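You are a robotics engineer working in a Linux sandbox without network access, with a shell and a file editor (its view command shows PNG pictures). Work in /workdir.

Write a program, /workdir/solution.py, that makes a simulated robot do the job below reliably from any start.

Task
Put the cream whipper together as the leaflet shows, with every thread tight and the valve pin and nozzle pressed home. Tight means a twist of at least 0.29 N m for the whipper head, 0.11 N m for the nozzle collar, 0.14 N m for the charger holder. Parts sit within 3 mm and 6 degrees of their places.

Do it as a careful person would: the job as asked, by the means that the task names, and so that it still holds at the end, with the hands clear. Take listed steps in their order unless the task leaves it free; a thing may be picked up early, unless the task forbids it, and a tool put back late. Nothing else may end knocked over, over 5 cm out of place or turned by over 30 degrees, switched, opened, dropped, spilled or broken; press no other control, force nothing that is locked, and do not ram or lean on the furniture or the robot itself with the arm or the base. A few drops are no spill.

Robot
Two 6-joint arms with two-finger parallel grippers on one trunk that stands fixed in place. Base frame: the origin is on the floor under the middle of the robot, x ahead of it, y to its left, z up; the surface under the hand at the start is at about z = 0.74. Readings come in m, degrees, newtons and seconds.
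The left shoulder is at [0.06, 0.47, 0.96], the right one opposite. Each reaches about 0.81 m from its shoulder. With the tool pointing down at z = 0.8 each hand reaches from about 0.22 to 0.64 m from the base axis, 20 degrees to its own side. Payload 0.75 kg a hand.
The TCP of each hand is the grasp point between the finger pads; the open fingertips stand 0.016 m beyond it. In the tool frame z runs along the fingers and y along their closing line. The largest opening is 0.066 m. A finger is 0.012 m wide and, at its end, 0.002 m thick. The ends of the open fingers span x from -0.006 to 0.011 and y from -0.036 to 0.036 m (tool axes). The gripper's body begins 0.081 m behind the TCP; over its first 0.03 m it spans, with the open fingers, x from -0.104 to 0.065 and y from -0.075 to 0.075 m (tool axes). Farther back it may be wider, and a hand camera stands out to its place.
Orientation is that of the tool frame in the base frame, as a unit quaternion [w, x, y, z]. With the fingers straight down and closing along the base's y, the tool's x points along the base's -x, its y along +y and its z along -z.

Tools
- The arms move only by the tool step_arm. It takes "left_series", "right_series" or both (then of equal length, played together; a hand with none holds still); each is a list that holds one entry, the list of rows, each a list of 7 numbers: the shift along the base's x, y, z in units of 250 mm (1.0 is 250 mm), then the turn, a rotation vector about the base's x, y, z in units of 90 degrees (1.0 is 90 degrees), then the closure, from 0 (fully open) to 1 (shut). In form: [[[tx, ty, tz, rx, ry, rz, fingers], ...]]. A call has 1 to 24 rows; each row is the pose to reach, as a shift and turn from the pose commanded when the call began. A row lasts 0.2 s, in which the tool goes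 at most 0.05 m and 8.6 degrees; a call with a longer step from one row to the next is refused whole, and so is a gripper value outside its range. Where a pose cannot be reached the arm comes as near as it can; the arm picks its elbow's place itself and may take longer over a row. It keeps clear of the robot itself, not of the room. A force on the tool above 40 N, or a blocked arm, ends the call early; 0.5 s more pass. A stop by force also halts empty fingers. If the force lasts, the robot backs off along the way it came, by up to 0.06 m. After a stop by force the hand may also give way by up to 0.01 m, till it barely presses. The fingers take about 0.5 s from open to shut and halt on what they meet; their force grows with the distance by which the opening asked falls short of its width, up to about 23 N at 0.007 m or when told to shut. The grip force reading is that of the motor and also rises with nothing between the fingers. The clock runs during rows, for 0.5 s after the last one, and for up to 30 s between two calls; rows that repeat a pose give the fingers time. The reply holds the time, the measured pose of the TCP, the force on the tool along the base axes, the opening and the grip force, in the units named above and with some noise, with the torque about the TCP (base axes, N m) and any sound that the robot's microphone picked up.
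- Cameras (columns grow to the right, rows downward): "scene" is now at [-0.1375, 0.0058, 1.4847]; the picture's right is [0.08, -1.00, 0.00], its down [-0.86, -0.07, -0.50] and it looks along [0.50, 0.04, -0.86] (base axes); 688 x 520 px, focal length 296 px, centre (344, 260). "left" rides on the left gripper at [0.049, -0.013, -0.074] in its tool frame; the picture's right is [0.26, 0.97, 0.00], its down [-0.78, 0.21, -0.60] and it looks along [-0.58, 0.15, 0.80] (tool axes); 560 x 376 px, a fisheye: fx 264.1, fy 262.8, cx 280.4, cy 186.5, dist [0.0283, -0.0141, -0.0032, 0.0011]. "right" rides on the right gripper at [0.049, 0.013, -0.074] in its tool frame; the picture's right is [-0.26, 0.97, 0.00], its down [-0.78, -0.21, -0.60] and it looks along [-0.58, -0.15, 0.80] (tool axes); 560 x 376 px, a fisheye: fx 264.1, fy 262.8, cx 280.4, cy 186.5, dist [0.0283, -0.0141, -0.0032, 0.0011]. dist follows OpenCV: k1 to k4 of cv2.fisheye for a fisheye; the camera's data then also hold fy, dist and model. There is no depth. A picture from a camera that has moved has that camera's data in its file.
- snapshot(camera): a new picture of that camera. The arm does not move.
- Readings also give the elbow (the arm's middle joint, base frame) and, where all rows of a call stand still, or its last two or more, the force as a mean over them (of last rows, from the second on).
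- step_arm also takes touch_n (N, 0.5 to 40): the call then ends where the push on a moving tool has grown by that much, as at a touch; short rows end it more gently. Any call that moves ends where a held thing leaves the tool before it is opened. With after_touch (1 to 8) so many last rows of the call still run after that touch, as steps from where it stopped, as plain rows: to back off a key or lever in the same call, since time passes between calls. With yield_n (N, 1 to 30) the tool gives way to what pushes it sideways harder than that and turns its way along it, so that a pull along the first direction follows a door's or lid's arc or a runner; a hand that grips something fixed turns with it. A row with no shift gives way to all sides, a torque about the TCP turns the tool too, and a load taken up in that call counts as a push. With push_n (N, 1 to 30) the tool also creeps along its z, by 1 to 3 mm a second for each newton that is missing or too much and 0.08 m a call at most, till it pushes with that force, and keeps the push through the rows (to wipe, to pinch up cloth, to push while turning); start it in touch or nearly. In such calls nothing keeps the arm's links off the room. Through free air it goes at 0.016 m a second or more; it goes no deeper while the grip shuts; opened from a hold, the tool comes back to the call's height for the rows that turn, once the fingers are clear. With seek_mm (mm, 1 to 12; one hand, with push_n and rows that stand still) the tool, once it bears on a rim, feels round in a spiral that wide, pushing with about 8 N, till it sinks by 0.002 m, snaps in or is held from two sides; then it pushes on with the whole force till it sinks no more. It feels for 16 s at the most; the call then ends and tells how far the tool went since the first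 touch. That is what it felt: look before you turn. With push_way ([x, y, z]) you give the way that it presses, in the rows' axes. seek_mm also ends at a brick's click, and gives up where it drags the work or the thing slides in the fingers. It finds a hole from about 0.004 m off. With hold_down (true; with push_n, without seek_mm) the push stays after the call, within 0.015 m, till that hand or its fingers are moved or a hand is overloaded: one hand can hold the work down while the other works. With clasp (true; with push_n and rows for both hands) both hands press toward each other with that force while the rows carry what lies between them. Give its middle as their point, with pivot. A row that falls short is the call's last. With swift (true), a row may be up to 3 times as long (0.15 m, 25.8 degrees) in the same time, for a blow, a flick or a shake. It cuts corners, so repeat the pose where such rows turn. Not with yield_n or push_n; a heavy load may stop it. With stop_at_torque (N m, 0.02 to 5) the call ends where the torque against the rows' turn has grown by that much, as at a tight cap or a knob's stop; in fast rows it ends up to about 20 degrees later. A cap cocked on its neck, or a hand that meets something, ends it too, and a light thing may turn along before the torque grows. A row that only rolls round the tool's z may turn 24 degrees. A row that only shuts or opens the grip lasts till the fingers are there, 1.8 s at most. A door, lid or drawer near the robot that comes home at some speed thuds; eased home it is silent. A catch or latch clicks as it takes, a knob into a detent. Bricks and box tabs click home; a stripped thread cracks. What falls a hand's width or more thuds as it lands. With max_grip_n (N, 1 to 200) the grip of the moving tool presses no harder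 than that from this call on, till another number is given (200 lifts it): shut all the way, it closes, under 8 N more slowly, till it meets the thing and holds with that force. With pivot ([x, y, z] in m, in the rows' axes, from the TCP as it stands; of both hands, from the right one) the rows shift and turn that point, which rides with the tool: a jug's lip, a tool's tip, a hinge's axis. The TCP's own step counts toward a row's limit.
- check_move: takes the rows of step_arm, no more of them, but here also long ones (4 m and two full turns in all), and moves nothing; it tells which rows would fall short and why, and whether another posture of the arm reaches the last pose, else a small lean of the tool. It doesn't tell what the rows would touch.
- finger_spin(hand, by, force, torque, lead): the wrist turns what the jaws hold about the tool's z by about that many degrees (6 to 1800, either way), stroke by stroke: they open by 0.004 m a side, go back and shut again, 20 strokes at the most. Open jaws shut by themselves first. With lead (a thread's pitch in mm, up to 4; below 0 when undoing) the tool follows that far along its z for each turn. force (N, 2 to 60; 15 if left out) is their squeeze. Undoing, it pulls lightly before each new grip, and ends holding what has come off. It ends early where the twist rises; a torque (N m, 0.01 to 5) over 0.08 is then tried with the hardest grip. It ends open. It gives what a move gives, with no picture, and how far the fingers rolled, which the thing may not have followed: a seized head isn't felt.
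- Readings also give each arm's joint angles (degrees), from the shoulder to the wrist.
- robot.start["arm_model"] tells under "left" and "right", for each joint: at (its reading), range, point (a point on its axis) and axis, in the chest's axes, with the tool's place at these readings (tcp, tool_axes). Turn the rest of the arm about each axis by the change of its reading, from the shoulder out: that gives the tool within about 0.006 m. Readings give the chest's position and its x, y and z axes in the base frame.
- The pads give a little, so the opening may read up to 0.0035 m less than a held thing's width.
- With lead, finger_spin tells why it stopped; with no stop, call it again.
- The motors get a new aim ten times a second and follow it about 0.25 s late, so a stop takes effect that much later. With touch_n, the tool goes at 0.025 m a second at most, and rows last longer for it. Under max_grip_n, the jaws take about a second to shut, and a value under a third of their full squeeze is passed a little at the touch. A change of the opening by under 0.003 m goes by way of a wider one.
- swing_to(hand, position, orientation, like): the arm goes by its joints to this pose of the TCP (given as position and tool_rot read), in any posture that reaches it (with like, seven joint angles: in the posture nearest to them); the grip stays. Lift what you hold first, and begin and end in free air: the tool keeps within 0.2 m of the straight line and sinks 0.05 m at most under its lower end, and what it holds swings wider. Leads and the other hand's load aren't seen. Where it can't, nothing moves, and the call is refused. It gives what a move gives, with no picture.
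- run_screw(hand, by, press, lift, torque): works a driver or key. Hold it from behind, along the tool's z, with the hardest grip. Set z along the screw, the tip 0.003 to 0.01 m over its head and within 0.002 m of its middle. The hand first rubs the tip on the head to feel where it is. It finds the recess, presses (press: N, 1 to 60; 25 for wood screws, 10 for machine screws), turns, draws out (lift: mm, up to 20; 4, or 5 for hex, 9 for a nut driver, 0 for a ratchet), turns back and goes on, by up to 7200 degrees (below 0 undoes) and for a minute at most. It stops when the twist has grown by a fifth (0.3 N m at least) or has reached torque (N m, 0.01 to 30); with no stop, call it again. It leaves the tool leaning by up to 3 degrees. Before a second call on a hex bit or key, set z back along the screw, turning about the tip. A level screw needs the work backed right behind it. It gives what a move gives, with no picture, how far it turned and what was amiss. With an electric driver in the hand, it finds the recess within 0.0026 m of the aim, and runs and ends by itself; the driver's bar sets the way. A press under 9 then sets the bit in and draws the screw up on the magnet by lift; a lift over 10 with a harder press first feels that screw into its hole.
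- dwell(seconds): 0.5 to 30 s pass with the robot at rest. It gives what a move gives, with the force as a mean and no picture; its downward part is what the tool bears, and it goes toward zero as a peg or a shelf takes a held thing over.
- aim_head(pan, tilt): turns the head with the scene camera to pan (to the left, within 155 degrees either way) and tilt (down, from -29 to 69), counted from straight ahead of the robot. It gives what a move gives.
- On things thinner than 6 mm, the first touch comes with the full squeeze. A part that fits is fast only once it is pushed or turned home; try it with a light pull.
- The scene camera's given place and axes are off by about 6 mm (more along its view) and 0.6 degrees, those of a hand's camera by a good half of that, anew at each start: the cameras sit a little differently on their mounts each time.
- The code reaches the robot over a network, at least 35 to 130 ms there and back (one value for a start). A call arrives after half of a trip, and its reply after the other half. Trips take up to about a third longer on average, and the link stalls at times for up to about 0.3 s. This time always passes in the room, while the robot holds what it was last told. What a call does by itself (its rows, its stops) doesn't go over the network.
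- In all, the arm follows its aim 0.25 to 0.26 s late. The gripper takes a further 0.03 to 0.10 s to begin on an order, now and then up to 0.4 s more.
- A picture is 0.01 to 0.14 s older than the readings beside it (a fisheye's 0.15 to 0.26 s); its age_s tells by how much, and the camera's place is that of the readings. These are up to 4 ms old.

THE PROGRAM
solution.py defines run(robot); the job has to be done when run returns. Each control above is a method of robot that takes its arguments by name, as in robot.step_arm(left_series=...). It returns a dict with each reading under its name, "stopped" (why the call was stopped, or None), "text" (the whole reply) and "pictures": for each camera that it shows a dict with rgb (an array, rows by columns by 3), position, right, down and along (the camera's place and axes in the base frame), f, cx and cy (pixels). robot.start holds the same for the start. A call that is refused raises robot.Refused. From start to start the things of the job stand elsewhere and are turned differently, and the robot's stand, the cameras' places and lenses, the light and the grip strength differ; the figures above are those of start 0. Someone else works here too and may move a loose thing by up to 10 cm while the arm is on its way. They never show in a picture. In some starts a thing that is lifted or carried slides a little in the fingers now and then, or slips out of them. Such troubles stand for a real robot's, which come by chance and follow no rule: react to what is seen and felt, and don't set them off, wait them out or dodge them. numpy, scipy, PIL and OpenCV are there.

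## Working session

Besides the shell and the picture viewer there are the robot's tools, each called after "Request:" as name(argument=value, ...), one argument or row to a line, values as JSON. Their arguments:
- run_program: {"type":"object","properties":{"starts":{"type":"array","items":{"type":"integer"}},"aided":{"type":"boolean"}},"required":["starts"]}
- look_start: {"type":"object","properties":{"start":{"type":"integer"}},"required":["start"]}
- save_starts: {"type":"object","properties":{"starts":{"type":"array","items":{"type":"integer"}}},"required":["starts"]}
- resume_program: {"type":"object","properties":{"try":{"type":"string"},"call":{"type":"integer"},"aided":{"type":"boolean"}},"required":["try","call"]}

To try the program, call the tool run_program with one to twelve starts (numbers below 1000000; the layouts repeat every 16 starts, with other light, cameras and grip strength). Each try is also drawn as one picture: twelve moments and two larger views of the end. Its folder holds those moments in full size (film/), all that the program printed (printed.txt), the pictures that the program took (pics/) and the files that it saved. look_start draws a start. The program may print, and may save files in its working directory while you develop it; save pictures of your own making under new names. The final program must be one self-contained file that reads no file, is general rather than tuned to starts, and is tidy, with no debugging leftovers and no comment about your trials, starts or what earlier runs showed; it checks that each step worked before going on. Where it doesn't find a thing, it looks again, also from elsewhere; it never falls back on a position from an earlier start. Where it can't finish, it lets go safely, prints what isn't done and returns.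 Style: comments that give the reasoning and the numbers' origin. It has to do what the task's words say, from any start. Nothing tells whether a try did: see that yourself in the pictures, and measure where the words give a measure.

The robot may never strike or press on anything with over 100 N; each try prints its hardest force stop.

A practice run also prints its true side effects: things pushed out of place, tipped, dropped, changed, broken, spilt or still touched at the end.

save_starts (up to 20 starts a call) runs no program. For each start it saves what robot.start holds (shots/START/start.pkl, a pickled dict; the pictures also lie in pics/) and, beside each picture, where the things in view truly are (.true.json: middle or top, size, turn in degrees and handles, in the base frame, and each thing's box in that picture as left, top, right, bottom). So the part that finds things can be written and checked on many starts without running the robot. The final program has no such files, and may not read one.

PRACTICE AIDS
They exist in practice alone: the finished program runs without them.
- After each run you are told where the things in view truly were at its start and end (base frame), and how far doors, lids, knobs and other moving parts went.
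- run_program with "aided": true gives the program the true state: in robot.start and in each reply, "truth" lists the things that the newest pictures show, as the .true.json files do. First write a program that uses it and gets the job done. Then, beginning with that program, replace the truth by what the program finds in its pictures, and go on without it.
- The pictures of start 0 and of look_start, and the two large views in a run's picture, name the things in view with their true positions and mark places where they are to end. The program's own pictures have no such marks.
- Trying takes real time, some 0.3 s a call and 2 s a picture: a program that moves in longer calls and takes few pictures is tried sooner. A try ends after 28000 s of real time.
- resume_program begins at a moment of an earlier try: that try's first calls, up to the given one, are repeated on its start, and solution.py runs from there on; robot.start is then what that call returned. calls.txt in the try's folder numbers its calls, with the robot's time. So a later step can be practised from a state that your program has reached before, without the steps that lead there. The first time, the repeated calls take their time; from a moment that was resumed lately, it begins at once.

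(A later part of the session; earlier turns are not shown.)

```bash
cd /workdir/dev; cat src/60_hands*
```

```text
# ---------------------------------------------------------------------------------------------
# What one hand does: take a part, set it down, lower it into a seat, hold the bottle.
# ---------------------------------------------------------------------------------------------

TIP = 16.5 * MM  # the fingertips stand this far beyond the TCP


class Grip:
    """A way to hold a part: the pads lie on it from `low` to `high`, `width` apart (mm)."""

    def __init__(self, name, low, high, width):
        self.name = name
        self.low, self.high, self.width = low * MM, high * MM, width * MM
        self.middle = UP * (self.low + self.high) / 2
        self.opening = min(OPEN, self.width + 14 * MM)

    def tool(self, yaw, lean):
        """The tool's pose in the part's frame: the pads are always square to the part's axis."""
        R = rot_z(yaw) @ DOWN @ rot_y(lean)
        # Fingers that come from the side reach 7 mm past the axis, or it would squeeze out.
        past = (self.high - self.low) / 2 * abs(np.cos(lean)) + 7 * MM * abs(np.sin(lean))
        return pose(self.middle - R[:, 2] * (TIP - past), R)


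GRIPS = {grip.name: grip for grip in (
    Grip("bottle", 140, 151, 47.5), Grip("gasket", 0.5, 7.4, 59.4), Grip("sieve", 24, 31, 46.6),
    Grip("head", 14, 29, 60), Grip("pin", 12, 21, 12), Grip("collar", 14, 27, 24),
    Grip("nozzle", 3, 12.6, 18.4), Grip("holder", 65, 78, 24.8))}
# The left hand holds the bottle from the side. At this height its body passes over the small
# parts and under the turning right hand.
WAIST = Grip("bottle", 106, 118, 66)
CAPPED = Grip("bottle", 152, 167, 60)  # once the head is screwed on, the bottle is carried by that


class Hand(Arm):
    def __init__(self, world, hand):
        super().__init__(world, hand)
        self.held = None  # the grip in which a part is held
        self.failed = []  # the (name, attitude) of each grip that did not get its part

    def carries(self):
        return self.held is not None and self.world.parent[self.held.name] == self.hand

    def doubt(self, name, times):
        """Allows for a part having slid in the fingers, or its stack having been nudged."""
        world = self.world
        if world.parent[name] == self.hand:
            pads = carry(world.local(name), self.held.middle)
            world.loosen(name, times * np.array([0.2 * DEG, DEG, 0.5 * DEG, MM, 0.1 * MM, MM]), pads)
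        else:
            world.loosen(world.lowest(name), times * spread(0, 2, 1.5, 0))

    def look(self, *needed, skip=None):
        """Takes a picture and matches all known things to it; those named must be found."""
        world, picture = self.world, self.snapshot()
        for name in needed:
            self.doubt(name, 1)
        eye = picture.pose[:3, 3]
        names = sorted(set(world.things()) - {"leaflet", skip}, key=lambda name: (
            np.linalg.norm(world.pose(name)[:3, 3] - eye) / (SHAPES[name].radius + 0.02)))
        shares = {name: world.fit(picture, name) for name in names}
        for name in needed:
            if max(shares[part] for part in world.riders(name)) < FITS and not self.regain(picture, name):
                raise Trouble(f"the {name} is not where it was")
        return picture

    def regain(self, picture, name):
        """Searches more widely. A held part that has met something swivels between the pads."""
        world = self.world
        if world.parent[name] != self.hand:
            self.doubt(name, 4)
            return world.fit(picture, name) >= FITS

        def enter(local):
            world.put(name, self.hand, local, spread())
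            self.doubt(name, 4)

        local = world.local(name)
        pads = pose(carry(local, self.held.middle))
        swivels = [pads @ pose(R=rot_y(a * DEG)) @ inverse(pads) for a in range(-60, 61, 10)]
        return world.choose(picture, name, [(0, swivel @ local) for swivel in swivels], enter)

    def examine(self, name):
        """Finds from close by how a part stands and is turned. True if it is as was thought.

        From afar a lying part looks much the same end for end, and the head's round edges fit
        whichever way its lever points. Shares differ by some 0.06 by chance, so a part only
        counts as newly fallen, or as upside down, if that fits better by twice as much.
        """
        world, shape = self.world, SHAPES[name]
        before, local, parent = world.pose(name), world.local(name), world.parent[name]
        poses = [local @ pose(R=rot_z(yaw)) for yaw in (ROUND if shape.bulges else [0])]
        if parent == "table":
            options = [(0.12 * (P[2, 2] < -0.5), P) for P in poses]
            if abs(local[2, 2]) < 0.5:
                options.append((0.03, local @ pose(2 * shape.middle, rot_y(np.pi))))
            others = TUMBLED if local[2, 2] > 0.5 else UPRIGHT + TUMBLED
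            options += [(0.12 * (R[2, 2] < 0.5), shape.resting(carry(local, shape.middle), R))
                        for R in others if shape.stays(R)]
            picture = self.look(skip=name)
            if not world.choose(picture, name, options, partial(world.stand, name, doubt=6)):
                world.missed.add(name)
                raise Trouble(f"the {name} is not where it was")
        else:
            picture = self.look(name)
            if shape.bulges:
                enter = partial(world.put, name, parent, doubt=spread(0.3, 8, 0.3, 2))
                world.choose(picture, name, [(0, P) for P in poses], enter)
        return np.linalg.norm(twist_between(before, world.pose(name))[:3]) < 12 * DEG

    def best(self, options, grip):
        """Of these (cost, tool pose, way back, tag), the cheapest that is in reach and has room."""
        gaps, found = None, []
        for cost, T, back, tag in sorted(options, key=lambda option: option[0]):
            if found and cost > min(found)[0]:
                break
            joints = [self.joints(shifted(T, shift), 8 * DEG)
                      for shift in (0, back / 2, back, -0.04 * T[:3, 2])]
            if all(q is not None for q in joints):
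                if not gaps:
                    room = Room(self.world, self.hand, gripped=grip.name)
                    gaps = [self.clearance(room, width) for width in (grip.width, grip.opening)]
                least = min(gaps[0](joints[0]), *map(gaps[1], joints))
                if least > 1.5 * MM:
                    cost += 30 * max(0, 0.015 - least) + 0.05 * abs(joints[0] - self.drive.q).sum()
                    found.append((cost, len(found), tag))
        return min(found)[2] if found else None

    # -- taking ---------------------------------------------------------------------------------

    def grip_pose(self, grip, yaw, lean, P=None):
        """Where the tool must be for this grip, and the way back from it that frees the view."""
        P = self.world.pose(grip.name) if P is None else P
        T = P @ grip.tool(yaw, lean)
        hull = carry(P, self.world.hull(grip.name))[:, 2]
        tips = carry(T, self.hand_points(grip.width)[:2 * len(FINGER)])[:, 2].min()
        T = shifted(T, UP * max(0, hull.min() + 0.5 * MM - tips))
        return T, T[:3, 2] * (hull.max() + 0.02 - tips) / min(T[2, 2], -0.5)

    def plan(self, grip, leans, cost=lambda T: 0, P=None):
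        """The best (yaw, lean) for taking a part from where it is, or from P; or None."""
        options, P = [], self.world.pose(grip.name) if P is None else P
        outward = unit((P[:3, 3] - self.chain.shoulder) * [1, 1, 0])
        for way in product(ROUND, leans):
            R = P[:3, :3] @ grip.tool(*way)[:3, :3]
            if R[2, 2] < -np.cos(55 * DEG) and abs(R[2, 1]) < np.sin(10 * DEG):
                T, back = self.grip_pose(grip, *way, P)
                # The arm strays most toward and from its shoulder, so a wide part is best
                # gripped across that line.
                narrow = (grip.width > 0.055) * abs(R[:, 1] @ outward)
                tried = sum(name == grip.name and np.linalg.norm(rot_log(R @ Q.T)) < 25 * DEG
                            for name, Q in self.failed)
                options.append((2 * lean_of(T) + 0.5 * narrow + 0.6 * tried + cost(T), T, back, way))
        return self.best(options, grip)

    def take(self, grip, way):
        """Comes from above, looks twice on the way and shuts the fingers on the part.

        Returns False instead if the part turns out to lie so that this grip does not suit it.
        """
        name, drive = grip.name, self.drive
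        self.travel(self.joints(shifted(*self.grip_pose(grip, *way)), 0))
        if not self.examine(name):
            return False
        drive.grip(grip.opening)
        self.failed.append((name, self.pose()[:3, :3]))
        for _ in range(3):
            for height in (12 * MM, 4 * MM):
                T = self.grip_pose(grip, *way)[0]
                depth = grip.high - grip.low if abs(way[1]) < 20 * DEG else grip.width
                self.settle(shifted(T, -T[:3, 2] * (depth + height)), height / 5 + 0.4 * MM)
                if height > 10 * MM:
                    self.look(name)
            self.line(T, 0.005, free=False)
            # Coming up short means that a finger has landed on something: never push on.
            if (T[:3, 3] - self.pose()[:3, 3]) @ T[:3, 2] < 4 * MM:
                break
        else:
            raise Trouble(f"the fingers do not get round the {name}")
        self.shut(grip, T)
        self.failed.pop()
        return True

    def shut(self, grip, T):
        """Grips at T. The fingers centre themselves along their closing line, and deep is safe."""
        for _ in range(4):
            miss = carry(inverse(self.pose()), T[:3, 3]) / MM
            if np.linalg.norm((miss + [0, 0, 0.6]) / [1.2, 2, 1.8]) < 1:
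                break
            self.line(T, free=False)
        self.drive.grip(0)
        self.held = grip
        self.feel()

    def rewind(self, roll):
        """Opens round an upright part, rolls the wrist to this reading and grips anew."""
        grip, drive = self.held, self.drive

        def around():
            P, R = self.world.pose(grip.name), self.pose()[:3, :3]
            return pose(carry(P, grip.tool(0, 0)[:3, 3]), turn_onto(R[:, 2], -P[:3, 2]) @ R)

        drive.bear(0)
        drive.grip(grip.width + 10 * MM)
        self.line(shifted(around(), 5 * MM * UP))
        self.check(drive.roll(roll - drive.q[5], 20 * DEG))
        self.look(grip.name)
        self.line(around())
        self.shut(grip, around())

    def feel(self):
        # The pads give by up to 3.5 mm.
        if not -4.5 * MM < self.drive.width - self.held.width < 1.5 * MM:
            grip, self.held = self.held, None
            raise Trouble(f"the {grip.name} is not in the grip")

    def lift(self):
        """Once the pads have shut on a part, it lies midway between them and square to them."""
        world, grip = self.world, self.held
        local = inverse(self.pose()) @ world.pose(grip.name)
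        pads = carry(local, grip.middle) * [1, 0, 1]
        R = turn_onto(local[:3, 2], unit(local[:3, 2] * [1, 0, 1])) @ local[:3, :3]
        world.put(grip.name, self.hand, pose(pads - R @ grip.middle, R), spread())
        world.loosen(grip.name, np.array([0.7 * DEG, DEG, 2 * DEG, 0, 0.4 * MM, 0]), pads)
        self.line(shifted(self.pose(), 0.025 * UP))
        self.feel()
        self.look(grip.name)

    # -- placing --------------------------------------------------------------------------------

    def placing(self, grip, tool, poses, rise, cost=lambda P, T: 0):
        """Of these poses for a part held with `tool`, the one that suits the arm best, or None."""
        options = [(cost(P, P @ tool), P @ tool, rise * UP, P) for P in poses]
        return self.best(options, grip)

    def in_hand(self):
        """The tool's pose in the held part's frame."""
        return inverse(self.world.local(self.held.name))

    def centred(self):
        """Whether the held part would turn about its own axis as the wrist rolls."""
        local = self.world.local(self.held.name)
        return np.hypot(*local[:2, 3]) < 3.5 * MM and local[2, 2] < -np.cos(3.5 * DEG)

    def bring(self, P, rise, **options):
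        self.travel(self.joints(shifted(P @ self.in_hand(), rise * UP), 0), **options)
        self.feel()

    def tool_for(self, P):
        """The tool's pose that brings the held part's axis to P's, turned as little as can be."""
        now = self.world.pose(self.held.name)
        return pose(P[:3, 3], turn_onto(now[:3, 2], P[:3, 2]) @ now[:3, :3]) @ self.in_hand()

    def dip(self, P, above, below):
        """Takes the held part's foot down through P, which is a rim, within about 0.3 mm.

        Every joint that moves adds some 0.6 mm of chance. So the base and the wrist first take
        out the sideways error one by one, and then the shoulder alone makes the way down.
        """
        drive, T = self.drive, self.tool_for(P)
        through = self.straight(T)[-1]
        lever = np.linalg.norm((T[:3, 3] - self.chain.shoulder)[:2])
        start = shifted(T, self.chain.jacobian(through)[3:, 1] * -above / lever)
        self.settle(start, 1.2 * MM)
        foot = self.world.local(self.held.name)[:3, 3]
        for _ in range(8):
            J, here = self.chain.jacobian(drive.q), self.pose()
            J = (J[3:] - skew(here[:3, :3] @ foot) @ J[:3])[:, [0, 1, 4]]
            turns = np.linalg.solve(J, P[:3, 3] - carry(here, foot)) * [1, 0, 1]
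            turns *= abs(turns) * np.linalg.norm(J, axis=0) > 0.3 * MM
            if not turns.any():
                break
            self.check(drive.follow([drive.q, drive.q + [turns[0], 0, 0, 0, turns[2], 0]]))
        depth = carry(self.pose(), foot)[2] - P[2, 3] + below
        self.check(drive.follow([drive.q, drive.q + np.eye(6)[1] * depth / lever], 0.003, False))

    def lower(self, P):
        """Lowers the held part toward P till it is there or rests; returns the height left."""
        stalls = 0
        for _ in range(20):
            height = self.world.pose(self.held.name)[2, 3] - P[2, 3]
            if height < 0.3 * MM or stalls == 2:
                break
            step = min(height + 1.5 * MM, 5 * MM)  # blocked, 5 mm press with about 9 N
            self.line(self.tool_for(shifted(P, UP * (height - step))), 0.003, free=False)
            sunk = height + P[2, 3] - self.world.pose(self.held.name)[2, 3]
            stalls = stalls + 1 if sunk < 0.25 * step else 0
        return height

    def put_down(self, P):
        """Sets the held part down in this pose on the table or the tray."""
        world, name = self.world, self.held.name
        self.bring(P, 0.025, margin=0.018, low=True)
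        with suppress(Trouble):  # what is felt between the pads can be set down by feel as well
            self.look(name)
        self.settle(self.tool_for(shifted(P, 6 * MM * UP)), 1.5 * MM)
        self.lower(P)
        world.hand_over(name, "table")
        world.stand(name, world.local(name), 1.5)
        self.let_go()
        self.examine(name)

    def let_go(self):
        """Takes the load off, opens a little and draws back till the part is in view."""
        grip, self.held = self.held, None
        self.drive.bear(0)
        self.drive.grip(min(OPEN, grip.width + 10 * MM))
        T = self.pose()
        hull = carry(inverse(T) @ self.world.pose(grip.name), self.world.hull(grip.name))
        self.line(shifted(T, -T[:3, 2] * (TIP - hull[:, 2].min() + 0.018)), 0.008)
        self.drive.grip(OPEN)

    # -- holding the bottle -----------------------------------------------------------------------

    @staticmethod
    def beside(foot, heading, back):
        """The level tool pose, camera below, with the bottle's axis `back` beyond the TCP."""
        R = rot_z(heading) @ rot_y(-90 * DEG) @ DOWN
        return pose(foot + WAIST.middle - back * R[:, 2], R)

    def way_in(self, foot, gone=()):
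        """The best heading for holding a bottle that stands at `foot`, or None."""
        gap = self.clearance(Room(self.world, self.hand, self.world.riders("bottle") + list(gone)), OPEN)
        straight = np.arctan2(*(foot - self.chain.shoulder)[1::-1])
        options = []
        for turn in np.arange(-40, 41, 10) * DEG:
            joints = [self.joints(self.beside(foot, straight + turn, back), 4 * DEG, bend=-1)
                      for back in (0.005, 0.04, 0.08)]
            if all(q is not None for q in joints):
                least = min(gap(q) for q in joints)
                if least > 3 * MM:
                    options.append((abs(turn) + 60 * max(0, 0.015 - least), straight + turn))
        return min(options)[1] if options else None

    def hold(self):
        """Grips the bottle, which the other hand keeps still: it fills the open fingers."""
        world = self.world
        heading = self.way_in(world.pose("bottle")[:3, 3])
        if heading is None:
            raise Trouble(f"the {self.hand} hand has no way to the bottle")

        def beside(back):
            return self.beside(world.pose("bottle")[:3, 3], heading, back)

        self.park(level=True)
        self.travel(self.joints(beside(0.08), 0), 0.02)
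        for _ in range(3):
            for back in (0.05, 0.03):
                self.look("bottle")
                self.settle(beside(back))
            self.line(beside(0.005), 0.003, free=False)
            if self.miss(beside(0.005)) < 5 * MM:
                self.drive.grip(0)
                self.held = WAIST
                return self.feel()
            self.line(beside(0.06), 0.005)
        raise Trouble("the fingers do not get round the bottle")

    def withdraw(self):
        """Opens the fingers, whatever they hold, draws straight back and parks."""
        self.held = None
        self.drive.grip(min(OPEN, self.drive.width + 10 * MM))
        for back in (0.075, 0.04, 0.02):
            T = self.pose()
            T = shifted(T, -back * T[:3, 2])
            if T[2, 3] < 1.1 and self.joints(T) is not None:
                with suppress(Trouble):  # the way to the parking place may be free all the same
                    self.line(T, 0.005)
                break
        self.drive.grip(OPEN)
        self.park()
```

```bash
cd /workdir/dev; cat src/70_job*
```

```text
# ---------------------------------------------------------------------------------------------
# The job.
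# ---------------------------------------------------------------------------------------------

class Seat:
    """Where a part goes, in mm in the frame of the part that bears it.

    On its way down the part's foot passes the `rims`, comes to `rest`, and is pressed or
    screwed `home`. A thread has the `twist` (N m) that the task asks for.
    """

    def __init__(self, base, aside, rims, rest, home, twist=None):
        self.base, self.aside, self.twist = base, aside * MM, twist
        self.rims, self.rest, self.home = np.array(rims) * MM, rest * MM, home * MM


SEATS = {  # in the leaflet's order
    "gasket": Seat("bottle", 0, [151.3], 130, 130),
    "sieve": Seat("bottle", 0, [151.3], 128, 128),
    "head": Seat("bottle", 0, [159.5], 144, 138, twist=0.29),
    "pin": Seat("head", OUTLET, [41.7], 39, 34),
    "collar": Seat("head", OUTLET, [56, 41.7], 38, 33, twist=0.11),
    "nozzle": Seat("collar", 0, [38.5], 32, 28),
    "holder": Seat("head", INLET, [44.4], 39, 33, twist=0.14),
}
# A hand's camera sees a strip 0.16 m deep and 0.6 m wide: how far from the front edge, and its y.
STRIPS = {"left": [(0.08, 0.25), (0.28, 0.25)],
          "right": [(0.08, -0.15), (0.22, -0.15), (0.22, -0.4), (0.08, -0.4)]}
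ROLL = 165 * DEG  # the wrist rolls 175 degrees either way
TILTS = (0, np.pi / 2, np.pi)  # upright, lying and upside down
ATTEMPTS = 6


class Job:
    """The right hand assembles. The left one hands it far parts, and holds the bottle."""

    def __init__(self, robot):
        self.link = Link(robot)
        self.world = World(self.link)
        self.left, self.right = (Hand(self.world, hand) for hand in HANDS)
        self.hands = self.right, self.left
        self.front = None  # the x of the table's front edge
        self.done = []

    # -- looking round ----------------------------------------------------------------------------

    def views(self):
        """Pictures of the whole table: the scene camera's, then some from each hand."""
        world = self.world
        self.left.park()
        self.right.park()
        self.link.call("aim_head", pan=0, tilt=55)
        scene = Picture("scene", self.link.call("snapshot", camera="scene")["pictures"]["scene"])
        world.prepare(scene)
        if self.front is None:
            finder = Finder(world, [scene])
            world.put("tray", "table", finder.tray(), spread(0, 2, 5, 0))
            world.fit(scene, "tray")
            world.stand("leaflet", finder.leaflet(), 8)
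            self.front = finder.front()
        world.loosen("tray", spread(0, 1, 3, 0))
        taken = []
        for hand in (self.left, self.right):
            tray = world.pose("tray")[:3, 3]
            # Three rolls over the tray show the joints' offsets; the others cover the table.
            aims = [(tray, yaw) for yaw in (0, 80, -80)] + [
                (np.r_[self.front + ahead, y, tray[2]], 0) for ahead, y in STRIPS[hand.hand]]
            for point, yaw in aims:
                point = point + world.random.uniform(-0.02, 0.02, 3) * [1, 1, 0]
                try:
                    hand.gaze(point, 0.3, (yaw + np.arange(-20, 21, 10)) * DEG, SHAPES)
                except Trouble:
                    continue
                picture = hand.snapshot()
                world.fit(picture, "tray")
                taken.append((picture, inverse(world.pose("tray")) @ picture.pose))
            hand.park()
        world.aim(scene)
        for picture, from_tray in taken:
            picture.pose = world.pose("tray") @ from_tray
        return [scene] + [picture for picture, _ in taken]

    def survey(self):
        """Finds the bottle and every part that is not on it, however it stands or lies."""
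        world = self.world
        stack = world.riders("bottle") or ["bottle"]
        loose = [name for name in PARTS[1:] if name not in stack]
        last = {name: world.local(name) for name in set(PARTS) - world.missed
                if world.parent.get(name) == "table"}
        world.missed.clear()
        for name in loose:
            world.parent.pop(name, None)
        if "bottle" in world.parent:
            world.stand("bottle", world.pose("bottle"), 4)
        world.unseen = SHAPES["bottle"].height + 0.04 * ("head" in stack) + 0.06 * ("collar" in stack)
        try:
            finder = Finder(world, self.views())
        finally:
            world.unseen = 0
        finder.identify(["bottle"] + loose, ((self.front + 0.035, self.front + 0.47), (-0.6, 0.5)), last)

    # -- making room ------------------------------------------------------------------------------

    def loose(self):
        """The parts, other than the bottle, that are on the table or the tray."""
        return [name for name in PARTS[1:] if self.world.parent[name] == "table"]

    def place(self, name):
        return self.world.pose(name)[:3, 3]

    def free_spots(self, name):
        """Spots on the table or the tray with room for this part, and how much room."""
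        world, radius = self.world, SHAPES[name].radius
        spots = sheet((self.front + 0.035 + radius, self.front + 0.3), (-0.55, 0.3), (0, 0), 0.01)
        spots[:, 2] = world.ground(spots)
        spots = carry(world.pose("table"), spots)
        room = Room(world, "left", world.riders(name)).distances(spots + 5 * MM * UP) - radius
        return spots[room > 0.012], room[room > 0.012]

    def bottle_costs(self, spots):
        """How ill these spots suit the work; from 9 on they don't do at all.

        The right hand reaches the holder's top up to 0.5 m from its shoulder, the level left
        one the bottle up to 0.725 m from its own. A hand needs 0.12 m beside the bottle.
        """
        crowd = sum(np.maximum(0.12 - apart(spots, self.place(name)), 0) for name in self.loose())
        right, left = (apart(spots, hand.chain.shoulder) for hand in self.hands)
        beyond = np.maximum(right - 0.5, left - 0.725)
        return (4 * crowd + np.maximum(0.68 - left, 0) + 0.3 * (self.world.ground(spots) > 0)
                + 15 * np.maximum(beyond + 0.012, 0) + 9 * (beyond > 0))

    def spots(self, name, shun="bottle"):
        """Where to move a part, best first: to where the right hand works from straight above.

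        Failing that, an upright part must at least get nearer, and any other just room to turn.
        """
        spots, room = self.free_spots(name)
        moved = apart(spots, self.place(name))
        if name == "bottle":
            costs = self.bottle_costs(spots) + 0.3 * moved
        else:
            reach, now = (apart(at, self.right.chain.shoulder) for at in (spots, self.place(name)))
            near = np.minimum(apart(spots, self.place("bottle")), apart(spots, self.place(shun)))
            costs = (moved - 4 * np.minimum(room, 0.04) + 3 * np.maximum(0.125 - near, 0)
                     + np.maximum(reach - 0.5, 0) + reach * (reach > 0.555))
            useless = (moved < 0.03) | (reach > max(0.555, now - 0.05))
            costs += 9 * ((reach < 0.28) | (near < 0.09) | useless)
        fallen = self.world.pose(name)[2, 2] < 0.9
        return spots[[k for k in np.argsort(costs) if costs[k] < 9 or fallen]]

    @staticmethod
    def reached(hand, spots, count=40):
        """The first few of these spots that are near the arm and lie 3 cm from each other."""
        spots, kept = spots[apart(spots, hand.chain.shoulder) < 0.68], []
        while len(spots) and len(kept) < count:
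            kept.append(spots[0])
            spots = spots[apart(spots, spots[0]) > 0.029]
        return kept

    def resting(self, hand, grip, tool, spot, tilt):
        """The best pose at this spot, `tilt` from upright, for a part held with `tool`, or None."""
        R = max((rot_exp(way * tilt * unit(tool[:3, 1] * [1, 1, 0])) for way in (1, -1)),
                key=lambda R: -(R @ tool[:3, 2])[2])
        poses = [SHAPES[grip.name].resting(spot, rot_z(heading) @ R) for heading in ROUND]
        if tilt:  # a hand that leans 45 degrees one way, then the other, turns it a quarter further
            leans = np.array([-1, 1]) * (tilt - np.pi / 4)
            poses = [P for P in poses if any(
                taker.plan(grip, leans, P=P) for taker in {hand, self.right})]
        return hand.placing(grip, tool, poses, 0.03)

    def set_down(self, hand, spots, tilts):
        for tilt, spot in product(tilts, spots):
            P = self.resting(hand, hand.held, hand.in_hand(), spot, tilt)
            if P is not None:
                return hand.put_down(P)
        raise Trouble(f"the {hand.held.name} cannot be set down as it is held")

    def relocate(self, name, spots):
        """Moves a part to one of these spots, as near to upright as can be. False if it can't."""
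        world = self.world
        grip = CAPPED if name == world.parent["head"] else GRIPS[name]
        P = world.pose(name)
        for tilt, hand in product(TILTS[:1 + (P[2, 2] < 0.9) + (P[2, 2] < -0.5)], self.hands):
            ways = [hand.plan(grip, [lean]) for lean in ROUND if abs(abs(lean) - tilt) < 50 * DEG]
            tools = [(way, hand.grip_pose(grip, *way)[0]) for way in ways if way]
            reached = self.reached(hand, spots)
            # Leaning the hand by 15 degrees counts as much as eight places down the list. So does
            # having the camera, 30 degrees off the fingers, look along the part: that shows little.
            tries = [(k + 30 * lean_of(T) + 8 * (abs(np.sin(way[1] - 30 * DEG)) < 0.4),
                      way, inverse(P) @ T, spot) for way, T in tools for k, spot in enumerate(reached)]
            for _, way, tool, spot in sorted(tries, key=lambda attempt: attempt[0]):
                if self.resting(hand, grip, tool, spot, tilt) is not None:
                    (self.left if hand is self.right else self.right).park()
                    if hand.take(grip, way):
                        hand.lift()
                        self.set_down(hand, [spot] + reached, [tilt])
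                    hand.park()
                    return True
        return False

    def shift(self, name, spots):
        """Moves a part toward these spots, or else one of the neighbours that hem it in."""
        near = sorted((apart(self.place(other), self.place(name)), other) for other in self.loose())
        if not (self.relocate(name, spots) or any(self.relocate(other, self.spots(other, name))
                                                  for far, other in near if 0 < far < 0.13)):
            raise Trouble(f"neither hand can move the {name}")

    def arrange(self, name):
        """Has the bottle stand where both hands reach it, with a way in for the left one."""
        for _ in range(8):
            foot, spots = self.place("bottle"), self.spots("bottle")
            # A bare bottle is moved for a clear gain, one with its head on only out of need.
            gain = self.bottle_costs(foot) - min(self.bottle_costs(spots), default=9)
            if self.world.pose("bottle")[2, 2] < 0.9:
                self.shift("bottle", spots)
            elif gain > (0.15 if "head" in self.loose() else 9.1) and self.relocate("bottle", spots):
                continue
            elif not SEATS[name].twist or self.left.way_in(foot, [name]) is not None:
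                return
            else:
                # The left hand's body passes 44 mm over the table, so only taller parts matter.
                tall = [part for part in ("holder", "head", "collar", "sieve", "nozzle")
                        if part in self.loose() and part != name]
                part = next((part for k, part in enumerate(tall) if self.left.way_in(
                    foot, [name] + tall[:k + 1]) is not None), "bottle")
                spots = self.spots(part)
                self.shift(part, spots[apart(spots, foot) > 0.02] if part == "bottle"
                           else spots[spots[:, 1] < foot[1]])
        raise Trouble("there is no room to work in")

    def fetch(self, name):
        """Gets a part into the right hand. One with a thread must lie on the wrist's axis."""
        leans = np.array([0] if SEATS[name].twist else [0, -15]) * DEG
        for _ in range(10):
            way = self.world.pose(name)[2, 2] > 0.9 and self.right.plan(GRIPS[name], leans)
            if not way:
                self.shift(name, self.spots(name))
            elif self.right.take(GRIPS[name], way):
                return self.right.lift()
        raise Trouble(f"the right hand cannot get at the {name}")

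    # -- assembling -------------------------------------------------------------------------------

    def target(self, name, height):
        seat = SEATS[name]
        return pose(carry(self.world.pose(seat.base), [seat.aside, 0, height]))

    def height(self, name):
        return (inverse(self.world.pose(SEATS[name].base)) @ self.world.pose(name))[2, 3]

    def wound(self, T):
        """How much of the right wrist's clockwise roll is used up in this pose."""
        q = self.right.joints(T, 0)
        return 0 if q is None else q[5] + ROLL

    def insert(self, name):
        """Takes the held part down over or into its seat, and again if it catches on a rim."""
        hand, seat = self.right, SEATS[name]
        top = self.target(name, seat.rims[0])
        P = hand.placing(hand.held, hand.in_hand(), [top @ pose(R=rot_z(yaw)) for yaw in ROUND], 0.03,
                         lambda P, T: self.wound(T) if seat.twist else 0)
        if P is None:
            raise Trouble(f"the right hand cannot bring the {name} to its seat")
        hand.bring(P, 0.03)
        hand.look(name, seat.base)
        for _ in range(5):
            hand.settle(hand.tool_for(self.target(name, seat.rims[0] + 0.01)), 1.5 * MM)
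            hand.look(name, seat.base)
            if seat.twist and not hand.centred():
                raise Trouble(f"the {name} has slid off the wrist's axis")
            if all(self.passes(name, rim) for rim in seat.rims):
                hand.lower(self.target(name, seat.rest))
                hand.feel()
                hand.look(name)
                if self.height(name) < seat.rest + max(2.5 * MM, (seat.rims[-1] - seat.rest) / 5):
                    return self.attach(name)
        raise Trouble(f"the {name} does not go into its seat")

    def passes(self, name, rim):
        """Takes the held part through a rim. One that catches there swivels in the fingers."""
        hand = self.right
        before = hand.in_hand()
        hand.dip(self.target(name, rim), 4 * MM, 4 * MM)
        hand.look(name, SEATS[name].base)
        return before[2, :3] @ hand.in_hand()[2, :3] > np.cos(4 * DEG)

    def attach(self, name):
        """From now on the part rides on its seat's axis."""
        world, seat = self.world, SEATS[name]
        local = inverse(world.pose(seat.base)) @ world.pose(name)
        world.put(name, seat.base, pose([seat.aside, 0, local[2, 3]], rot_z(yaw_of(local))),
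                  spread(0.3, 3, 0.3, 2))

    def sink(self, name, depth):
        """Notes that a part on its seat may have gone down by about this much."""
        world, seat = self.world, SEATS[name]
        local = world.local(name)
        world.put(name, seat.base, shifted(local, -UP * min(depth, local[2, 3] - seat.home)),
                  spread(0.3, 3, 0.3, 2))

    def press(self, name):
        """Presses harder step by step; the catch takes 10 to 16 N. True if it was heard."""
        self.link.heard = ""
        for push in (8, 13, 18, 22, 26):
            if "snap" not in self.link.heard:
                self.right.drive.bear(push, 2)
        self.sink(name, SEATS[name].rest - SEATS[name].home)
        return "snap" in self.link.heard

    def stroke(self, name, push, limit):
        """Turns the held part clockwise as far as the wrist goes. True if it has met resistance."""
        drive, world = self.right.drive, self.world
        drive.bear(push, 2)
        start, stop = drive.q[5], None
        while not stop and drive.q[5] < ROLL - 25 * DEG:
            stop = drive.roll(min(90 * DEG, ROLL - 20 * DEG - drive.q[5]), 4 * DEG, stop_at_torque=limit)
        turned = drive.q[5] - start
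        world.base[name] = world.base[name] @ pose(R=rot_z(-turned))
        self.sink(name, 1.7 * MM * turned / (2 * np.pi))
        if stop and "torque grew" not in stop:
            self.right.check(stop)
        return bool(stop)

    def tighten(self, name):
        """Turns on in small steps. True once the twist is safely over what the task asks.

        The reading holds the wrist's friction, 0.03 N m and up to a third of the load.
        """
        drive, asked = self.right.drive, SEATS[name].twist
        twists = [0, 0]
        while np.mean(twists[-3:]) < 1.6 * asked + 0.03 and drive.q[5] < ROLL + 5 * DEG and len(twists) < 36:
            self.right.check(drive.roll(1.5 * DEG, 0.5 * DEG))
            twists.append(drive.twist)
        drive.roll(-drive.twist / 0.15 * DEG, DEG)  # the wrist gives 1 degree for 0.15 N m
        return np.convolve(twists, np.ones(3) / 3).max() > 1.3 * asked + 0.03

    def regrip(self, name):
        """Winds the wrist back for another stroke."""
        if SHAPES[name].bulges:  # the fingers have to pass over the head's lever
            self.right.let_go()
            self.retake(name)
        else:
            self.right.rewind(-ROLL)

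    def retake(self, name):
        """Grips a part that is on its seat, with the wrist wound back."""
        hand, grip = self.right, GRIPS[name]
        for _ in range(3):
            way = hand.plan(grip, [0], self.wound)
            if way and hand.take(grip, way):
                return
        raise Trouble(f"the right hand cannot get at the {name}")

    def screw(self, name):
        """One stroke starts the thread, with a push that keeps the bottle from turning along."""
        limit = 0.7 * SEATS[name].twist
        if not self.left.held:
            self.stroke(name, 12, limit)
            self.right.drive.bear(10, 2)
            self.left.hold()
        for _ in range(10):  # the longest thread takes five strokes
            self.regrip(name)
            if self.stroke(name, 6, limit) and self.tighten(name):
                self.right.drive.bear(10, 2)
                return self.left.withdraw()
        raise Trouble(f"the {name} does not get tight")

    def mount(self, name):
        """Does one step of the leaflet, or what is left of it, and checks it in a picture."""
        world, hand, seat = self.world, self.right, SEATS[name]
        if world.parent[name] == seat.base:
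            self.retake(name)
        else:
            self.arrange(name)
            self.fetch(name)
            self.insert(name)
        if seat.twist:
            self.screw(name)
        felt = seat.twist or (seat.home < seat.rest and self.press(name))
        hand.let_go()
        hand.examine(name)
        # One picture tells a height to about 2.5 mm; a tight thread or a catch says more.
        if abs(self.height(name) - seat.home) > (4 if felt else 2.5) * MM:
            raise Trouble(f"the {name} is not home")

    # -- the whole --------------------------------------------------------------------------------

    def free_hands(self):
        """Sets down what is being carried, and takes the hands away from everything else.

        The left one goes first, so that the right one still steadies the bottle.
        """
        for hand in (self.left, self.right):
            if hand.carries() and hand.drive.width > hand.held.width / 2:
                name = hand.held.name
                with suppress(Trouble):  # it may be as high as the arm goes
                    hand.line(shifted(hand.pose(), 0.03 * UP))
                free = self.free_spots(name)[0]
                free = free[np.argsort(apart(free, self.place(name)))]
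                self.set_down(hand, self.reached(hand, self.spots(name), 20) + self.reached(hand, free), TILTS)
            hand.withdraw()

    def do(self):
        """Each step gets several attempts, with a fresh look round after each that fails."""
        fresh = False
        for name in SEATS:
            for attempt in range(ATTEMPTS):
                try:
                    if attempt:
                        self.free_hands()
                    if attempt or not fresh:
                        self.survey()
                        fresh = True
                    self.mount(name)
                    self.done.append(name)
                    break
                except Trouble as why:
                    print(f"{name}: {why}")
            else:
                return


def run(robot):
    job = Job(robot)
    job.do()
    missing = [name for name in SEATS if name not in job.done]
    for _ in range(ATTEMPTS):
        try:
            job.free_hands()
            break
        except Trouble as why:
            print(why)
    print("Not done: " + ", ".join(missing) if missing else "The cream whipper is assembled.")
```

```bash
cd /workdir; cat dev/hook.py dev/e0.py dev/ed.py; cat dev/b1.py dev/b2.py; cat dev/dbg.py
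```

```text
# ---- practice hook (never in the final file)
import pickle, time as _time, traceback, functools, os
np.set_printoptions(precision=2,suppress=True,linewidth=200)
LOG=[]; WORLD=[]; LEARN=[]
NAMES=dict(bottle='whipper bottle',gasket='neck gasket',sieve='neck sieve',head='whipper head',pin='valve pin',collar='nozzle collar',nozzle='piping nozzle',holder='charger holder',tray='cream whipper parts tray',leaflet='cream whipper leaflet')
_call0=Link.call; _PICS=open('pics.bin','wb')
def _state():
    if not WORLD: return None
    W=WORLD[0]; return dict(x=W.x.copy(),cov=W.cov.astype(np.float32),base=dict(W.base),parent=dict(W.parent),last=dict(W.last))
_T00=_time.time(); LIMIT=115*60
class Late(BaseException): pass
def _call(self,tool,**a):
    if _time.time()-_T00>LIMIT: raise Late()
    st=_state() if tool=='snapshot' else None
    r=_call0(self,tool,**a)
    if tool=='snapshot': pickle.dump((len(LOG),r['pictures'],st),_PICS); st=None
    LOG.append(dict(tool=tool,a=a,r={k:v for k,v in r.items() if k!='pictures'},q={h:d.q.copy() for h,d in self.drives.items()},closure={h:d.closure for h,d in self.drives.items()},aim={h:d.aim.copy() for h,d in self.drives.items()},world=st))
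    if r.get('heard'): note('HEARD',r['heard'])
    if r.get('stopped') and 'torque grew' not in r['stopped']: note('STOP',r['stopped'][:120])
    return r
Link.call=_call
_init0=World.__init__
def _init(self,*a): _init0(self,*a); WORLD[:]=[self]
World.__init__=_init
EXTRA={}
def dump(robot): _PICS.flush(); pickle.dump(dict(start=robot.start,log=LOG,world=_state(),learn=LEARN,extra=EXTRA),open('log.pkl','wb'))
def tpose(k,t):
    R=rot_z(t['yaw']*DEG); c=np.array([*t['centre'][:2],t['foot_top_z'][0]-TABLE_Z])
    if k=='head': c=c-R@[0,.003,0]
    if k=='leaflet': c[2]=0
    return pose(c,R)
_NOTE=open('notes.txt','w')
def note(*a): print(len(LOG),'%ds %dm'%(_time.process_time(),(_time.time()-_T00)/60),*a,file=_NOTE,flush=True)
_run0=run
def main(robot): _run0(robot)
def run(robot):
    try: main(robot)
    except Late: note('LATE'); print('LATE')
    except Exception as e: note(traceback.format_exc()); print('CRASH',repr(e)[:200])
    finally: dump(robot)
def tr(name):
    for e in LOG[::-1]:
        for t in e['r'].get('truth',[]) or []:
            if t['name']==NAMES[name]: return t
def tstr(n):
    t=tr(n); W=WORLD[0]; s=n
    if n in W.parent:
        P=W.pose(n); c=carry(P,SHAPES[n].middle); s+=' est%s t%d'%((c*1000).round().astype(int),np.arccos(np.clip(P[2,2],-1,1))/DEG)+(' y%d'%(yaw_of(P)/DEG) if n=='head' else '')
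    if t: s+=' true%s t%d y%d'%((np.array(t['centre'])*1000).round().astype(int),t['tilt'],t['yaw'])
    return s
def wrap_(cls,fn,before=None,after=None):
    f=getattr(cls,fn)
    @functools.wraps(f)
    def g(self,*a,**k):
        if before: before(self,*a,**k)
        r=f(self,*a,**k)
        if after: after(self,r,*a,**k)
        return r
    setattr(cls,fn,g)
_T0=Trouble.__init__
def _T(self,*a):
    _T0(self,*a)
    if 'finds no view' not in a[0]: note('TROUBLE',a[0][:150],'@',' '.join(f.name for f in traceback.extract_stack()[-9:-1] if f.name not in('g','run','main','do','<module>')))
Trouble.__init__=_T
SH={}
wrap_(World,'fit',after=lambda s,r,p,n:r and SH.__setitem__(n[:3],round(float(r),2)))
wrap_(Hand,'look',lambda s,*n,**k:SH.clear(),lambda s,r,*n,**k:note('  look',s.hand[0],' '.join('%s%s %.2f'%('*'*any(k==m[:3] for m in n),k,v) for k,v in SH.items())))
FS=[]
wrap_(World,'fit',after=lambda s,r,p,n:FS.append(r))
wrap_(World,'choose',lambda s,*a:FS.clear(),lambda s,r,p,n,*a:note('  choose',r,np.sort(FS)[::-1][:3],tstr(n)))
wrap_(Drive,'learn',lambda s,o,w,t:LEARN.append((len(LOG),s.hand,o.copy(),w.copy(),t,s.friction.copy())))
wrap_(Job,'mount',lambda s,n:note('=====',n),lambda s,r,n:note('DONE',n,'h %.1f'%(s.height(n)*1000),tstr(n),'|',tstr('bottle')))
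wrap_(Job,'survey',lambda s:note('survey'),lambda s,r:[note('  ',tstr(n)) for n in s.world.things()])
def _ident(f,names,area,last):
    EXTRA.setdefault('surveys',[]).append(dict(n=len(LOG),poses=[p.pose.copy() for p in f.pictures],world=_state(),front=area[0][0]-.035,names=names))
wrap_(Finder,'identify',_ident)
wrap_(Finder,'search',after=lambda s,r,n,a,t:note('  search',n,len(t),round(float(r[0]),2)))
wrap_(Job,'relocate',lambda s,n,sp:note('relocate',n),lambda s,r,n,sp:note('relocated',r,tstr(n)))
wrap_(Hand,'take',lambda s,g,w:note('take',s.hand,g.name,(np.array(w)/DEG).round()),lambda s,r,g,w:r and note('  taken w %.1f miss %s'%(s.drive.width*1000,(carry(inverse(s.pose()),s.grip_pose(g,*w)[0][:3,3])*1000).round(1))))
wrap_(Hand,'lift',after=lambda s,r:note('  lifted',(twist_between(np.eye(4),s.world.local(s.held.name))[3:]*1000).round(1),'axis',s.world.local(s.held.name)[:3,2]))
wrap_(Hand,'lower',after=lambda s,r,P:note('  lowered left %.1f'%(r*1000),'F',s.drive.force))
wrap_(Hand,'hold',lambda s:note('hold'),lambda s,r:note('  held w %.1f'%(s.drive.width*1000),(carry(inverse(s.pose()),s.world.pose('bottle')[:3,3]+WAIST.middle)*1000).round(1),tstr('bottle')))
wrap_(Job,'attach',lambda s,n:note('  attach',n,(carry(inverse(s.world.pose(SEATS[n].base)),s.world.pose(n)[:3,3])*1000).round(1),tstr(n)))
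def _off(s,r,n,rim):
    b=SEATS[n].base; d=carry(inverse(s.world.pose(b)),s.world.pose(n)[:3,3])-[SEATS[n].aside,0,rim]
    note('  passes',r,(s.world.pose(b)[:3,:3]@d*1000).round(1),'F',s.right.drive.force)
wrap_(Job,'passes',after=_off)
TW=[]
wrap_(Drive,'roll',after=lambda s,r,*a,**k:TW.append('%d:%.2f'%(s.q[5]/DEG,s.twist)))
wrap_(Job,'stroke',lambda s,*a:TW.clear(),lambda s,r,n,*a:note('  stroke',r,' '.join(TW),'F',s.right.drive.force,tstr(n).split('true')[-1]))
wrap_(Job,'tighten',lambda s,*a:TW.clear(),lambda s,r,n:note('  tighten',r,' '.join(TW)))
wrap_(Hand,'rewind',after=lambda s,r,a:note('  rewound w %.1f h %.1f'%(s.drive.width*1000,(inverse(s.world.pose(s.world.parent[s.held.name]))@s.world.pose(s.held.name))[2,3]*1000),(carry(inverse(s.pose()),carry(s.world.pose(s.held.name),s.held.middle))*1000).round(1)))
wrap_(Job,'press',after=lambda s,r,n:note('  pressed F',s.right.drive.force))

def sub(p,*pairs):
    s=open(p).read()
    for a,b in zip(pairs[::2],pairs[1::2]):
        assert s.count(a)==1,(p,a,s.count(a)); s=s.replace(a,b)
    open(p,'w').write(s)
def span(p,a,b,new):
    s=open(p).read(); i=s.index(a); j=s.index(b,i) if b else len(s); open(p,'w').write(s[:i]+new+s[j:])
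exec(open('/workdir/dev/dbg.py').read())
run=sys.argv[1]; name=sys.argv[2]; half=float(sys.argv[3])*MM; D=load('/workdir/runs/'+run); ims=[]
for n in map(int,sys.argv[4:]):
    _,J,W,p=at(run,n,D)
    C=carry(W.pose(name),SHAPES[name].middle)
    if half>0:
        im=virt(p,C,half,260,gam=.8); cv2.putText(im,'%d d%d'%(n,1000*np.linalg.norm(C-p.pose[:3,3])),(3,14),0,.5,(255,255,0),1); ims.append(im)
    else:
        im=draw(W,p,None,1); cv2.putText(im,'%d'%n,(3,14),0,.5,(255,255,0),1); ims.append(im)
save('a.png',grid(ims,5 if half>0 else 3))
exec(open('/workdir/dev/dbg.py').read())
D=load('/workdir/runs/'+sys.argv[1]); calls(D,int(sys.argv[2]),int(sys.argv[3]),sys.argv[4] if len(sys.argv)>4 else 'right')
# offline: Job with the state of a run just before snapshot call n (1-based count as in notes)
exec(open('/workdir/dev/sv.py').read().replace("exec(open('/workdir/dev/rp.py').read())","exec(open('/workdir/dev/rp.py').read().replace('[1-4]*','[1-7]*'))"))
def at(run,n,D=None):
    D=D or load('/workdir/runs/'+run); J=Job(types.SimpleNamespace(start=D['start'])); L=D['log']
    k=n-1
    while L[k]['world'] is None: k-=1
    e=L[k]; restore(J.world,e['world'])
    for h,d in J.link.drives.items():
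        for f in L[:k+1][::-1]:
            if 'left_position' in f['r']: d.read(f['r']); break
        d.closure=e['closure'][h]; d.aim=e['aim'][h]
    S=D['extra'].get('surveys'); J.front=S[0]['front'] if S else None
    c=e['a']['camera']; p=Picture(c,e['r']['pictures'][c]); p.rgb=e['r']['pictures'][c]['rgb']; J.world.prepare(p)
    return D,J,J.world,p
def calls(D,a,b,h='right'):
    for k in range(a-1,b):
        e=D['log'][k]; r=e['r']
        if e['tool']=='snapshot': print(k+1,'snap',e['a']['camera']); continue
        s=e['a'].get(h+'_series')
        print(k+1,e['tool'][:5],len(s[0]) if s else '-',(np.array(r[h+'_position'])*1000).round(1),(e['q'][h]/DEG).round(2),'a-q',((e['aim'][h]-e['q'][h])/DEG).round(2),'F',r[h+'_ft_force'],'w',r[h+'_gripper_width'],r.get('stopped') or '')
```

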